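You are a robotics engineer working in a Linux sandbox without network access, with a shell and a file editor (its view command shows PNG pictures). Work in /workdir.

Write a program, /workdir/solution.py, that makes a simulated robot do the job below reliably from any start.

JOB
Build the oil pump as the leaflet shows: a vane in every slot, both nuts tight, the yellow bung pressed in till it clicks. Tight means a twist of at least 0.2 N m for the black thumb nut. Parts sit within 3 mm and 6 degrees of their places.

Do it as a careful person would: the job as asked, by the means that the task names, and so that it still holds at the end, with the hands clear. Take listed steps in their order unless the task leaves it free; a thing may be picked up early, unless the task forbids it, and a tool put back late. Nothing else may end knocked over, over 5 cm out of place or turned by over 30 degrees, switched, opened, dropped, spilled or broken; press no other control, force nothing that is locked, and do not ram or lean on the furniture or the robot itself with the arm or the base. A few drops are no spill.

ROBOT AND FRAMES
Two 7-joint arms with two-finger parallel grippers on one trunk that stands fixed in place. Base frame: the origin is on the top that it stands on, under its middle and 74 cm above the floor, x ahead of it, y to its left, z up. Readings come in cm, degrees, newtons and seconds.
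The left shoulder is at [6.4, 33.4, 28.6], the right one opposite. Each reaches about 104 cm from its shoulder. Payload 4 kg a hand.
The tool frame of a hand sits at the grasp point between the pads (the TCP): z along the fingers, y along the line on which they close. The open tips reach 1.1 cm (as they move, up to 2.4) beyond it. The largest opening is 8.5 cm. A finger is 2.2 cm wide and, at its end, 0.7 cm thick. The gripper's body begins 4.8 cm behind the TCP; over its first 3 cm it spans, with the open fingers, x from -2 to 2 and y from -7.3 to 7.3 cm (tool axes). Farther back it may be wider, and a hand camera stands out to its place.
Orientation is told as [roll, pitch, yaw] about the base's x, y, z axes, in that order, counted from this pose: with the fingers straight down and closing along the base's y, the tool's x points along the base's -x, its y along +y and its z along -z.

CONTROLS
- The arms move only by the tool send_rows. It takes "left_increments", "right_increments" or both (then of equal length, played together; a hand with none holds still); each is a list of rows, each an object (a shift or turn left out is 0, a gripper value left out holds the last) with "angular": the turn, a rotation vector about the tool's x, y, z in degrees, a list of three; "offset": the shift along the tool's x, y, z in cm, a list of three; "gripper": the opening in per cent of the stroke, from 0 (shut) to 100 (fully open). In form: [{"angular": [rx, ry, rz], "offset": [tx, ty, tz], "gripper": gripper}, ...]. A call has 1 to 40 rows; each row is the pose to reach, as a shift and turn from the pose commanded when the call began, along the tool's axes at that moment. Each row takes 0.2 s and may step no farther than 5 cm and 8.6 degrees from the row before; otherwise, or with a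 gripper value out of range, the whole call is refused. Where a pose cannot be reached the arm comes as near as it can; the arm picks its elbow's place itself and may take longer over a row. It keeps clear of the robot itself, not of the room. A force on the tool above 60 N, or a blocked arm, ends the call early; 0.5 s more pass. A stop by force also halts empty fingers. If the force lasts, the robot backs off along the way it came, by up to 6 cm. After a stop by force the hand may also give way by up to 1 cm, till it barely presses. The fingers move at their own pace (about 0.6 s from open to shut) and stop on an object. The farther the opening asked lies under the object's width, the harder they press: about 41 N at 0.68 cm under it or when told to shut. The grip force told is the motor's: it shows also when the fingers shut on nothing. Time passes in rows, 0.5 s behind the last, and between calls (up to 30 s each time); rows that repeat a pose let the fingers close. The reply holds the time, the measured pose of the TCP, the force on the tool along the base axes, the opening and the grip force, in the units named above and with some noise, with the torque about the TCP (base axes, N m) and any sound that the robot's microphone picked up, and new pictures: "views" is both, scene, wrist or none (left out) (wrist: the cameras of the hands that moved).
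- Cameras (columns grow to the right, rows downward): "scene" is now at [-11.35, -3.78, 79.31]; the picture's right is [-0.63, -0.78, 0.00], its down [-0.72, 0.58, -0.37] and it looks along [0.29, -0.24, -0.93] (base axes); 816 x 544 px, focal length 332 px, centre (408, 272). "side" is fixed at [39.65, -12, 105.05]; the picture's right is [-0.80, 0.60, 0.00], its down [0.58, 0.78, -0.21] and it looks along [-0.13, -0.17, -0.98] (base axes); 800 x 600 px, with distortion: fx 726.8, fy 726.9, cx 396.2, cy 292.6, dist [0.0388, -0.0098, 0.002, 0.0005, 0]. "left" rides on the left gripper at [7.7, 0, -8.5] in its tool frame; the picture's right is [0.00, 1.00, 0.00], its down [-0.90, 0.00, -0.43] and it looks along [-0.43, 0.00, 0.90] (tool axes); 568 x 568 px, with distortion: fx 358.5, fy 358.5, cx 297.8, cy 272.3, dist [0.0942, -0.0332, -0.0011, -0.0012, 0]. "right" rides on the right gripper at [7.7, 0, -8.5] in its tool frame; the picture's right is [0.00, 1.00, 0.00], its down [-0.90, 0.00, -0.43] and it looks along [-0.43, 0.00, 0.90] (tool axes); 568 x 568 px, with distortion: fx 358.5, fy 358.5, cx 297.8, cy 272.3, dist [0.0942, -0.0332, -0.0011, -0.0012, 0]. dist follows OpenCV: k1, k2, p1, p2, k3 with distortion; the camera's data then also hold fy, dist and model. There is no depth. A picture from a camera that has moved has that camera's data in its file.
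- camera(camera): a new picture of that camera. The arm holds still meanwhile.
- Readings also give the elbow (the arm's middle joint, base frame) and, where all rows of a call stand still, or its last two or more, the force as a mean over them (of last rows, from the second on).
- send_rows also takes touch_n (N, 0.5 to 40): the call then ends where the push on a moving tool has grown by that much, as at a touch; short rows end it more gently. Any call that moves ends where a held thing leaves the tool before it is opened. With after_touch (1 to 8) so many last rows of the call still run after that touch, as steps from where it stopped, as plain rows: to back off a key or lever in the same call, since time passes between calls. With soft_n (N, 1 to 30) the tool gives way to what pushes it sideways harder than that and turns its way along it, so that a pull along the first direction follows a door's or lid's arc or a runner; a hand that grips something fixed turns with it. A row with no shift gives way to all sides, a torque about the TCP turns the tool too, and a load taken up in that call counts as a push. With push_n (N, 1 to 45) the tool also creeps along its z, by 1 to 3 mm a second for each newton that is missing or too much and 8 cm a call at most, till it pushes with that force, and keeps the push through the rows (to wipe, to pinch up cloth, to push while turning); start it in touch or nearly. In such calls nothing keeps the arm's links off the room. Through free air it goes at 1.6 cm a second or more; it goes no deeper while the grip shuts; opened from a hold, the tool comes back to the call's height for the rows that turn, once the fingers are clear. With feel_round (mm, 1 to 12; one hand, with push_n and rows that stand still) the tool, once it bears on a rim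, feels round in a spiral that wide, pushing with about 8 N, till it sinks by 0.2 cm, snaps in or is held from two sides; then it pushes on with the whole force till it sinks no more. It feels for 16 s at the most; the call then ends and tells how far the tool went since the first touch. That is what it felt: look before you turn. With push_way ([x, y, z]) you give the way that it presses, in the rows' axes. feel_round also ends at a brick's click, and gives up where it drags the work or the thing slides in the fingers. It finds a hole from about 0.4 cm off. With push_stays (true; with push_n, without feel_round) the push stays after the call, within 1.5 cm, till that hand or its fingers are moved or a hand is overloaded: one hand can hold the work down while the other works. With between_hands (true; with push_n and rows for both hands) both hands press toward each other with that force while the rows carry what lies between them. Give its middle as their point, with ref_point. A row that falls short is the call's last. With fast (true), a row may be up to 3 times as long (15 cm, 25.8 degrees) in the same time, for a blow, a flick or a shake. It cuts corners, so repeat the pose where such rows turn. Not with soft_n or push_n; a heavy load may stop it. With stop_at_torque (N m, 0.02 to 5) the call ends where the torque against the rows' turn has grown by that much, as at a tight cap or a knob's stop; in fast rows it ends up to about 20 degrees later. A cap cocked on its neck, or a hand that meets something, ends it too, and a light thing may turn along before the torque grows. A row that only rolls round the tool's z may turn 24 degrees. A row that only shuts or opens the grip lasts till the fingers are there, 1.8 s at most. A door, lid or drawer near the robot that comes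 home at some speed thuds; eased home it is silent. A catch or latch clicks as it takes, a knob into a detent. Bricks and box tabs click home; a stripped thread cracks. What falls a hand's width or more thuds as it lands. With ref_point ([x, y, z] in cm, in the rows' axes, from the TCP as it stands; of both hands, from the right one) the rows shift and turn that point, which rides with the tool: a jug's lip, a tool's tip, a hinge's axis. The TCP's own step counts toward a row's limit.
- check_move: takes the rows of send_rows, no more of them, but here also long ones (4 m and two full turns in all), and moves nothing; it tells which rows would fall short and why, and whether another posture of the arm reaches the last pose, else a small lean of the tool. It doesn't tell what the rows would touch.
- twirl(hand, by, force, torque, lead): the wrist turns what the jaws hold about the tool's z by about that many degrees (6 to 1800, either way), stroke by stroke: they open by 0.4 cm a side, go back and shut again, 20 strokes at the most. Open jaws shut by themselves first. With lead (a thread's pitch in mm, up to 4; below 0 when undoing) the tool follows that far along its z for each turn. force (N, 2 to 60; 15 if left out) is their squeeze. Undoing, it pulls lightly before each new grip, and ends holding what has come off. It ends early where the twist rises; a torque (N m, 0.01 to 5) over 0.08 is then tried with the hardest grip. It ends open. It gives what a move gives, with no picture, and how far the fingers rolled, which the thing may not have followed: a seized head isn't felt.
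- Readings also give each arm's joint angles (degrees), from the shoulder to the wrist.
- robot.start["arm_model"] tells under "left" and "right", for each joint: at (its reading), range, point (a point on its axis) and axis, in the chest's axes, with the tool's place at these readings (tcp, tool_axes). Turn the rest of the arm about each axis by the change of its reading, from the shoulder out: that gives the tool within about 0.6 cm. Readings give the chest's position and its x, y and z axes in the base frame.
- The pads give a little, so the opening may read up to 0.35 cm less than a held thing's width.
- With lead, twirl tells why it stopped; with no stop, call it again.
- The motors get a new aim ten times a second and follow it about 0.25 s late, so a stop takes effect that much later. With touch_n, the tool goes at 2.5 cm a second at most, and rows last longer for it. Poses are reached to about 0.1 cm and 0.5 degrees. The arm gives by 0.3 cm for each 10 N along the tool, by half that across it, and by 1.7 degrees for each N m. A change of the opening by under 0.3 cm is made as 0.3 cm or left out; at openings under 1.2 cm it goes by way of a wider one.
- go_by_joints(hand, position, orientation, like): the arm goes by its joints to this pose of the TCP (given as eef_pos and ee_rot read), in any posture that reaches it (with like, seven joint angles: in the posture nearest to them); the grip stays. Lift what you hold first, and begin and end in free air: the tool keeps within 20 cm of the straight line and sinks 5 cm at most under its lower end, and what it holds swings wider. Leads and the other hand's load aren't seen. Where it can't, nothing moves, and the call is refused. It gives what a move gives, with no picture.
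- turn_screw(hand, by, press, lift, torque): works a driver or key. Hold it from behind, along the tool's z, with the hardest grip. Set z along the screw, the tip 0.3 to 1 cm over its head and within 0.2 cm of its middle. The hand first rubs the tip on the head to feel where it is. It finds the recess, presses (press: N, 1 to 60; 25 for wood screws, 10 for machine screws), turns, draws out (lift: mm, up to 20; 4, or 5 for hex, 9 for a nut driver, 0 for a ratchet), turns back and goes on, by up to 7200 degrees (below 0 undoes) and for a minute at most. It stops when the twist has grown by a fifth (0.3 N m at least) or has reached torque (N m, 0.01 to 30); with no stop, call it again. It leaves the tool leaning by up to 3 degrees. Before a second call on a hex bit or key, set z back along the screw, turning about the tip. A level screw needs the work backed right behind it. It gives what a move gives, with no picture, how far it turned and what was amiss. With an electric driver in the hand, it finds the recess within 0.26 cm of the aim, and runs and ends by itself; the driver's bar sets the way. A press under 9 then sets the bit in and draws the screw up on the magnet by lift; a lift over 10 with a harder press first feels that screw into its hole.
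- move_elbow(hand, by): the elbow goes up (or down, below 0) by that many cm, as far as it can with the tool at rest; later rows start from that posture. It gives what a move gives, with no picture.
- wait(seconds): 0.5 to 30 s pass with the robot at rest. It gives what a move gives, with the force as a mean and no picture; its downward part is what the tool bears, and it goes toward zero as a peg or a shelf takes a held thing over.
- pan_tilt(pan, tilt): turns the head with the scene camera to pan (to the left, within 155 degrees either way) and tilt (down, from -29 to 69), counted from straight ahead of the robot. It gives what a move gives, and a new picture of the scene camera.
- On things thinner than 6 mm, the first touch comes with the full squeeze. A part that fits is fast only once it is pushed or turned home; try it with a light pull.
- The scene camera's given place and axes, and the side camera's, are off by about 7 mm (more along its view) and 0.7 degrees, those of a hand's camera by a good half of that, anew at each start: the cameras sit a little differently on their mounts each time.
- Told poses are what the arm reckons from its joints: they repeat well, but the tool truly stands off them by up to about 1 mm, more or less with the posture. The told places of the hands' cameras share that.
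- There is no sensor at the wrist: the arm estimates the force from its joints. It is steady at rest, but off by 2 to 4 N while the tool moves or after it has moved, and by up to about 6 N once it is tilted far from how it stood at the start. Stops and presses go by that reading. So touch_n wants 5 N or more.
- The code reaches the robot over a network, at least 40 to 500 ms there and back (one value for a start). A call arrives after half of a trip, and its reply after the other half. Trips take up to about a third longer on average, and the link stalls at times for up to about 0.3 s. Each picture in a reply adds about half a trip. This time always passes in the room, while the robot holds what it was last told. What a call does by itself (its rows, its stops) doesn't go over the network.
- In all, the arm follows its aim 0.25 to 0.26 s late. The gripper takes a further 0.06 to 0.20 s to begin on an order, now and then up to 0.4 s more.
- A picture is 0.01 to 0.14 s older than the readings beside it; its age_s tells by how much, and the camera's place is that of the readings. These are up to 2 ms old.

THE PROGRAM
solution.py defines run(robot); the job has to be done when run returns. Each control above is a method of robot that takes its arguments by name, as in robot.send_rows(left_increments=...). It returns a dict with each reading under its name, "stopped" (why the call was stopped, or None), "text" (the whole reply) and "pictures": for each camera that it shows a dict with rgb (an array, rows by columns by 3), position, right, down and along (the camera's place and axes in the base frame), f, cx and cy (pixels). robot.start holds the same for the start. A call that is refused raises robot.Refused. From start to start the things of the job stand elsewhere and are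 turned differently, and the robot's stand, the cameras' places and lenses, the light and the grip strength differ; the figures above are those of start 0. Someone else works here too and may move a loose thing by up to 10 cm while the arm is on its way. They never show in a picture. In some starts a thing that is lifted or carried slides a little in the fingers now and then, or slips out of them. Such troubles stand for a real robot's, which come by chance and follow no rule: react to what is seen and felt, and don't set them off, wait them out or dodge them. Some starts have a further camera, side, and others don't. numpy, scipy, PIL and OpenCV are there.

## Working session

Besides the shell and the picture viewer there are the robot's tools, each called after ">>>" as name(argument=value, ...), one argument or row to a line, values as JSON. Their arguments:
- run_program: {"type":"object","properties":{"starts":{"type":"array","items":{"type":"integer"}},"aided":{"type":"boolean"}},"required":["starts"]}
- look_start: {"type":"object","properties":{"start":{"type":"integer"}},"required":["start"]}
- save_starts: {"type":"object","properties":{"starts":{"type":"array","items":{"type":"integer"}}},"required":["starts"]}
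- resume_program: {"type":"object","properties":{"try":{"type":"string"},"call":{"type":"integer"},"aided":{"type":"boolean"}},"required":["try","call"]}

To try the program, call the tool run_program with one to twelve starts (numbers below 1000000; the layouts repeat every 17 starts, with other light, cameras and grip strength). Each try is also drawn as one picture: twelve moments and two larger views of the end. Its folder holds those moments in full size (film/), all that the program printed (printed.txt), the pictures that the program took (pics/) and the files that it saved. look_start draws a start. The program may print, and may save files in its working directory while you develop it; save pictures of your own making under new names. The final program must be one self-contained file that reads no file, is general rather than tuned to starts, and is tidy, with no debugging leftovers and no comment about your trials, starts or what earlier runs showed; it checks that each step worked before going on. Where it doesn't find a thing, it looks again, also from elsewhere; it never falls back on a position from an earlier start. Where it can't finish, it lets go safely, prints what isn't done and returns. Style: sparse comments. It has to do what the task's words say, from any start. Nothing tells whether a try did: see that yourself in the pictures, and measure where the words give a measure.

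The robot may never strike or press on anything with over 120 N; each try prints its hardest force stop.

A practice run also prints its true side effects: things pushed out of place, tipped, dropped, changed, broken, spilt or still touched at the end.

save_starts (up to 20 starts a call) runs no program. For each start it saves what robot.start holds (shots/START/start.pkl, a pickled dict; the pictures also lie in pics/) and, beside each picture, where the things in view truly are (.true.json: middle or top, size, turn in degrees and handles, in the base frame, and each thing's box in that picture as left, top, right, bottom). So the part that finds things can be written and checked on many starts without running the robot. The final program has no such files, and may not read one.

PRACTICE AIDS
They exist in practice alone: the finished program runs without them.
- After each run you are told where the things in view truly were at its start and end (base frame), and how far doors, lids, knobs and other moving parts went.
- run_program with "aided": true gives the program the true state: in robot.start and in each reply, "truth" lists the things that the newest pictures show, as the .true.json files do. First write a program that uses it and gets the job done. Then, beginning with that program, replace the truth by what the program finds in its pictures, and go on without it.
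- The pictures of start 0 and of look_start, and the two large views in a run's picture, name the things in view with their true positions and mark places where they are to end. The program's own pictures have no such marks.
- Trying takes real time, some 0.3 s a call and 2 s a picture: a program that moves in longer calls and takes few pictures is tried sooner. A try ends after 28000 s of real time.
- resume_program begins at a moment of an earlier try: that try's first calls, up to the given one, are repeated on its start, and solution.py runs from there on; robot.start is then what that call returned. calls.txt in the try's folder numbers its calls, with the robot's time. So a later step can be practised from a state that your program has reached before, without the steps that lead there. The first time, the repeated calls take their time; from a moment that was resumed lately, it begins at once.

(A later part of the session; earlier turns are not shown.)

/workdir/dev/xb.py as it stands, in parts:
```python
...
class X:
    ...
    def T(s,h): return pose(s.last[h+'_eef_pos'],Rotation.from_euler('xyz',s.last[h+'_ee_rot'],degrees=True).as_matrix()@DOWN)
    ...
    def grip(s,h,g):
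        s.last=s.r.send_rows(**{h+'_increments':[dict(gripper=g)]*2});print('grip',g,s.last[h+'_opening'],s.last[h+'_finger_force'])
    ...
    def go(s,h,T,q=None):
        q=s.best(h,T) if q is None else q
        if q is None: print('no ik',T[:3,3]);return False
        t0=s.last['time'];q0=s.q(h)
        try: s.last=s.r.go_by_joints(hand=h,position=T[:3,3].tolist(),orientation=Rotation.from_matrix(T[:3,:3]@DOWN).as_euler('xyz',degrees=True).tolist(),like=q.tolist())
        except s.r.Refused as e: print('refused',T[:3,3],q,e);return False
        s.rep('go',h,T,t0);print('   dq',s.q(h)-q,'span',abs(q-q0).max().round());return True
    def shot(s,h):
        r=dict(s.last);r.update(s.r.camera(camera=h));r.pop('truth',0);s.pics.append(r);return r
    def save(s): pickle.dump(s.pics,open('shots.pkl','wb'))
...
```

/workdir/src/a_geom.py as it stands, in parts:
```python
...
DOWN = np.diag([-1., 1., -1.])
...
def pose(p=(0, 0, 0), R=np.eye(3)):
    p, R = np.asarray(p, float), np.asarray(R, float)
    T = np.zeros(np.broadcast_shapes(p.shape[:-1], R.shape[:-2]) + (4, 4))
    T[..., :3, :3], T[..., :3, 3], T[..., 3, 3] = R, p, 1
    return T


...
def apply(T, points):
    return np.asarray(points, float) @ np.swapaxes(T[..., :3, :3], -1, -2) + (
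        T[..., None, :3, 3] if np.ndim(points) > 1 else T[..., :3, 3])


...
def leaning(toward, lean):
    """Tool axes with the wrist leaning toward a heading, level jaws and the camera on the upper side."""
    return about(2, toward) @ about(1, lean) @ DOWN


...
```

View /workdir/m0.png

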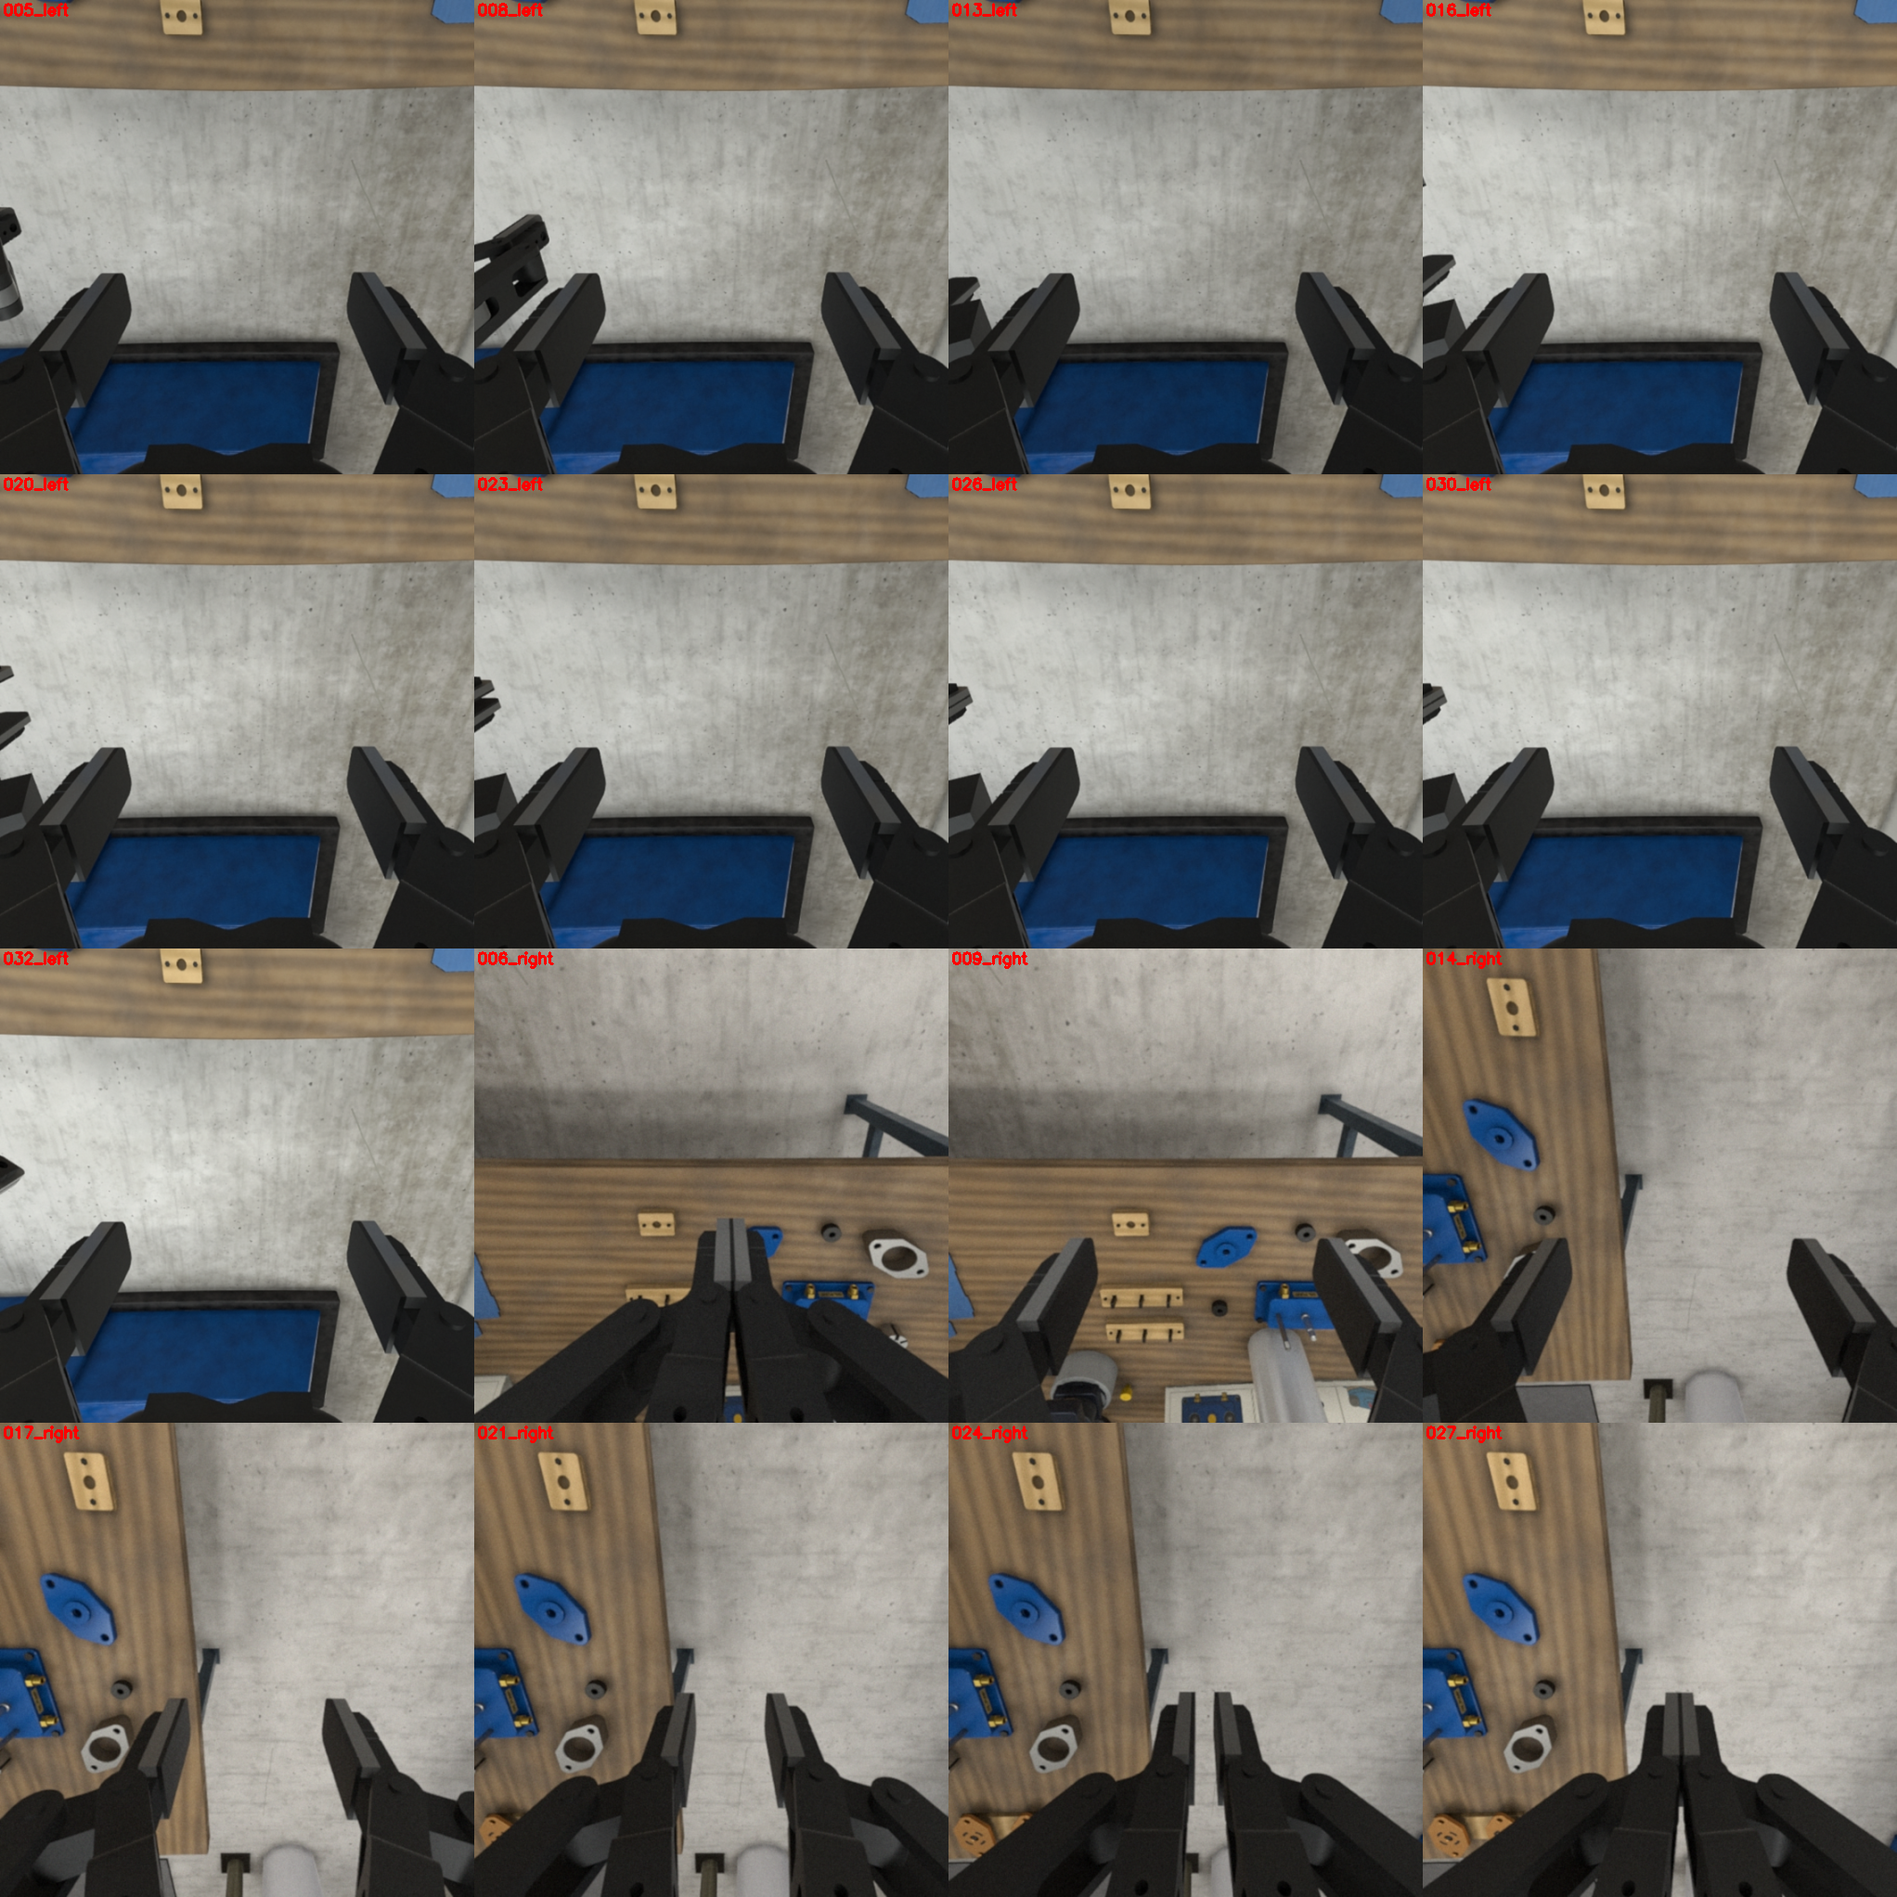

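```bash
cd /workdir; cat src/a_geom.py src/b_kin.py dev/xb.py > solution.py; cat >> solution.py <<'E'
def run(robot):
    x=X(robot);h='right'
    x.go('left',pose([46,10,33],leaning(-90,-55)))
    for yaw in (0,90):
        x.go(h,pose([46,-6,16],leaning(yaw+180,0)))
        for g in ((0,35,65,100) if yaw else (100,0)):
            x.grip(h,g);x.shot('left')
    x.go(h,pose([46,-6,6],leaning(-90,0)));x.shot('left')
    x.go(h,pose([46,-6,6],leaning(180,0)));x.shot('left')
    x.save()
E
```

```text
(no output)
```

>>> run_program(
  starts=[8,14],
)

```text
start 8: the program ran to its end; ended at 39 s after 19 calls; force stops 0; side effects: none; picture: runs/005_start8/film.png
truly, at the start (base frame, cm): port plate middle [20.0, -62.5, 2.2], turned 90.0 degrees; port plate middle [11.0, -62.5, 2.2], turned 90.0 degrees; pump rotor middle [29.9, -56.5, 1.2], turned -175.0 degrees; cam ring middle [29.9, -41.6, 1.2], turned 3.0 degrees; pump vane middle [18.5, -15.2, 1.8], turned -180.0 degrees; pump vane middle [18.5, -11.0, 1.8], turned -180.0 degrees; pump vane middle [18.5, -6.8, 1.8], turned -180.0 degrees; pump vane middle [11.0, -15.2, 1.8], turned -180.0 degrees; pump vane middle [11.0, -11.0, 1.8], turned -180.0 degrees; pump vane middle [11.0, -6.8, 1.8], turned -180.0 degrees; pump cover middle [12.1, -48.0, 0.9], turned -3.0 degrees; black thumb nut middle [2.7, -15.4, 0.8], turned 63.0 degrees; black thumb nut middle [19.9, 1.1, 0.8], turned 176.0 degrees; priming bung middle [11.5, -23.2, 1.0], turned -125.0 degrees
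truly, at the end (base frame, cm): port plate middle [20.0, -62.5, 2.2], turned 90.0 degrees; port plate middle [11.0, -62.5, 2.2], turned 90.0 degrees; pump rotor middle [29.9, -56.5, 1.2], turned -175.0 degrees; cam ring middle [29.9, -41.6, 1.2], turned 3.0 degrees; pump vane middle [18.5, -15.2, 1.8], turned -180.0 degrees; pump vane middle [18.5, -11.0, 1.8], turned -180.0 degrees; pump vane middle [18.5, -6.8, 1.8], turned -180.0 degrees; pump vane middle [11.0, -15.2, 1.8], turned -180.0 degrees; pump vane middle [11.0, -11.0, 1.8], turned -180.0 degrees; pump vane middle [11.0, -6.8, 1.8], turned -180.0 degrees; pump cover middle [12.1, -48.0, 0.9], turned -3.0 degrees; black thumb nut middle [2.7, -15.4, 0.8], turned 63.0 degrees; black thumb nut middle [19.9, 1.1, 0.8], turned 176.0 degrees; priming bung middle [11.5, -23.2, 1.0], turned -125.0 degrees
go [46. 10. 33.] err [ 0.01  0.   -0.02] 0.3 None [ -2.5  19.3   1.4 104.7 -58.7  74.1 -59.1] dt 10.9 F [0.3, 1.1, 0.5] [-0.05, -0.03, 0.12]
   dq [ 1.07 -0.09  1.4   0.25 -0.39  0.19  0.53] span 202.0
go [46. -6. 16.] err [-0.02  0.01  0.01] 0.33 None [ 33.   31.8  -1.2  91.8   0.5  56.6 -34.3] dt 6.2 F [0.9, -0.6, 0.5] [0.29, 0.0, 0.21]
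   dq [-0.85  0.12 -1.2  -0.16  0.5   0.24 -0.45] span 106.0
grip 100 8.51 0.2
grip 0 0.0 23.4
go [46. -6. 16.] err [ 0.02 -0.01 -0.01] 0.25 None [33.  31.7 -1.5 92.1  1.1 56.1 55.3] dt 5.6 F [-1.4, 1.0, 1.8] [-0.07, -0.08, 0.06]
   dq [-0.85  0.02 -1.5   0.14  1.1  -0.26 -0.85] span 90.0
grip 0 0.0 23.3
grip 35 3.0 0.1
grip 65 5.59 0.1
grip 100 8.47 0.1
go [46. -6.  6.] err [-0.02 -0.02 -0.05] 0.17 None [33.9 40.7  0.  97.9  0.2 41.3 56.1] dt 1.8 F [-0.8, 0.6, 1.0] [-0.13, -0.12, 0.08]
   dq [ 0.05  0.04  0.    0.11  0.2  -0.25 -0.05] span 15.0
go [46. -6.  6.] err [ 0.    0.01 -0.02] 0.22 None [ 34.4  40.6   1.   98.   -1.2  41.3 -32.9] dt 5.6 F [0.4, 1.2, 0.3] [-0.01, 0.01, -0.03]
   dq [ 0.55 -0.06  1.    0.21 -1.2  -0.25  0.95] span 90.0

start 14: the program ran to its end; ended at 39 s after 19 calls; force stops 0; side effects: none; picture: runs/005_start14/film.png
truly, at the start (base frame, cm): port plate middle [20.0, -62.5, 2.2], turned 90.0 degrees; port plate middle [11.0, -62.5, 2.2], turned 90.0 degrees; pump rotor middle [29.4, -56.0, 1.2], turned -79.0 degrees; cam ring middle [24.4, -37.5, 1.2], turned 127.0 degrees; pump vane middle [18.5, -15.2, 1.8], turned -180.0 degrees; pump vane middle [18.5, -11.0, 1.8], turned -180.0 degrees; pump vane middle [18.5, -6.8, 1.8], turned -180.0 degrees; pump vane middle [11.0, -15.2, 1.8], turned -180.0 degrees; pump vane middle [11.0, -11.0, 1.8], turned -180.0 degrees; pump vane middle [11.0, -6.8, 1.8], turned -180.0 degrees; pump cover middle [9.9, -45.6, 0.9], turned 136.0 degrees; black thumb nut middle [35.3, -40.5, 0.8], turned 76.0 degrees; black thumb nut middle [35.3, -26.8, 0.8], turned -150.0 degrees; priming bung middle [15.6, -22.4, 1.0], turned 67.0 degrees
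truly, at the end (base frame, cm): port plate middle [20.0, -62.5, 2.2], turned 90.0 degrees; port plate middle [11.0, -62.5, 2.2], turned 90.0 degrees; pump rotor middle [29.4, -56.0, 1.2], turned -79.0 degrees; cam ring middle [24.4, -37.5, 1.2], turned 127.0 degrees; pump vane middle [18.5, -15.2, 1.8], turned -180.0 degrees; pump vane middle [18.5, -11.0, 1.8], turned -180.0 degrees; pump vane middle [18.5, -6.8, 1.8], turned -180.0 degrees; pump vane middle [11.0, -15.2, 1.8], turned -180.0 degrees; pump vane middle [11.0, -11.0, 1.8], turned -180.0 degrees; pump vane middle [11.0, -6.8, 1.8], turned -180.0 degrees; pump cover middle [9.9, -45.6, 0.9], turned 136.0 degrees; black thumb nut middle [35.3, -40.5, 0.8], turned 76.0 degrees; black thumb nut middle [35.3, -26.8, 0.8], turned -150.0 degrees; priming bung middle [15.6, -22.4, 1.0], turned 67.0 degrees; spares box right front ear middle [30.9, 23.2, 0.2], turned to -0.0 degrees (shut 90.0, open 0.0); spares box inner wall middle [21.0, 18.3, 0.2], turned to 0.0 degrees (shut 90.0, open 0.0)
truly, parts that move: spares box right front ear turns from 90 (shut) to 0 (open) degrees: -0 at the start, -0 to -0 on the way, -0 at the end; spares box inner wall turns from 90 (shut) to 0 (open) degrees: 0 at the start, 0 to 0 on the way, 0 at the end
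go [46. 10. 33.] err [ 0.07  0.   -0.05] 0.14 None [ -3.   19.4   0.7 104.6 -58.6  74.  -59.4] dt 10.8 F [-0.4, 1.0, -0.5] [-0.19, 0.09, 0.12]
   dq [ 0.55  0.01  0.7   0.11 -0.28  0.12  0.2 ] span 199.0
go [46. -6. 16.] err [-0.01  0.    0.  ] 0.37 None [ 34.   31.8   0.2  91.8   0.   56.6 -34.2] dt 6.6 F [-1.7, -0.4, 1.0] [0.15, -0.29, -0.09]
   dq [ 0.15  0.11  0.2  -0.2   0.    0.29 -0.35] span 115.0
grip 100 8.51 0.0
grip 0 0.0 27.4
go [46. -6. 16.] err [ 0.01 -0.01 -0.03] 0.1 None [32.7 31.7 -1.8 92.1  1.2 56.2 55.1] dt 5.6 F [-1.7, 0.3, 0.4] [0.0, -0.2, -0.04]
   dq [-1.15  0.01 -1.8   0.1   1.2  -0.11 -1.05] span 90.0
grip 0 0.0 27.9
grip 35 3.01 0.1
grip 65 5.6 0.1
grip 100 8.48 0.1
go [46. -6.  6.] err [-0.01 -0.03 -0.06] 0.1 None [33.7 40.7 -0.3 97.9  0.3 41.4 55.9] dt 1.8 F [-0.2, 0.0, 1.8] [0.06, 0.0, 0.11]
   dq [-0.15  0.02 -0.3   0.09  0.3  -0.1  -0.25] span 15.0
go [46. -6.  6.] err [ 0.02  0.02 -0.02] 0.22 None [ 34.4  40.6   0.8  97.9  -0.8  41.4 -33. ] dt 5.5 F [-1.3, -1.1, 1.5] [0.15, -0.06, -0.01]
   dq [ 0.55 -0.08  0.8   0.09 -0.8  -0.1   0.85] span 90.0
```

```bash
cd /workdir; ls -ld --time-style=full-iso runs/*; cat src/a_geom.py > dev/t2.py; cat >> dev/t2.py <<'E'
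import pickle,glob
S=pickle.load(open(sorted(glob.glob('runs/*start8'))[-1]+'/shots.pkl','rb'))
out=[]
for s in S:
    p=s['pictures']['left'];T=pose(s['right_eef_pos'],Rotation.from_euler('xyz',s['right_ee_rot'],degrees=True).as_matrix()@DOWN)
    R=np.array([p['right'],p['down'],p['along']]).T
    ax=0 if abs(T[0,0])>.7 else 1
    k=22;u,v=np.meshgrid(np.arange(-12*k,12*k)/k,np.arange(-28*k,4*k)/k)
    P=np.zeros(u.shape+(3,));P[...,ax]=u;P[...,2]=v
    q=(apply(T,P.reshape(-1,3))-p['position'])@R
    m=cv2.projectPoints(q,np.zeros(3),np.zeros(3),np.array([[p['f'],0,p['cx']],[0,p['f'],p['cy']],[0,0,1]]),p['dist'])[0].reshape(*u.shape,2).astype(np.float32)
    im=cv2.remap(p['rgb'][...,::-1],m,None,cv2.INTER_CUBIC);im=(255*(im/255.)**.55).astype(np.uint8);o=im.copy()
    for t in range(0,40,2):
        cv2.line(o,(t*k,0),(t*k,999),(0,0,255) if t==12 else (0,255,0));cv2.line(o,(0,t*k),(999,t*k),(0,0,255) if t==28 else (0,255,0))
    out.append(cv2.addWeighted(im,.7,o,.3,0))
cv2.imwrite('t.png',np.vstack([np.hstack(out[:4]),np.hstack(out[4:8])]))
E
python3 dev/t2.py
```

```text
drwxr-xr-x 4 agent agent 4096 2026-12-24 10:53:29.524768579 +0000 runs/002_start2
drwxr-xr-x 4 agent agent 4096 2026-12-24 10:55:13.172772950 +0000 runs/003_start2
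drwxr-xr-x 4 agent agent 4096 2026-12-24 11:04:35.792796681 +0000 runs/004_start0
drwxr-xr-x 4 agent agent 4096 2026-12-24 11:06:14.248800833 +0000 runs/005_start14
drwxr-xr-x 4 agent agent 4096 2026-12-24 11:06:12.188800747 +0000 runs/005_start8
```

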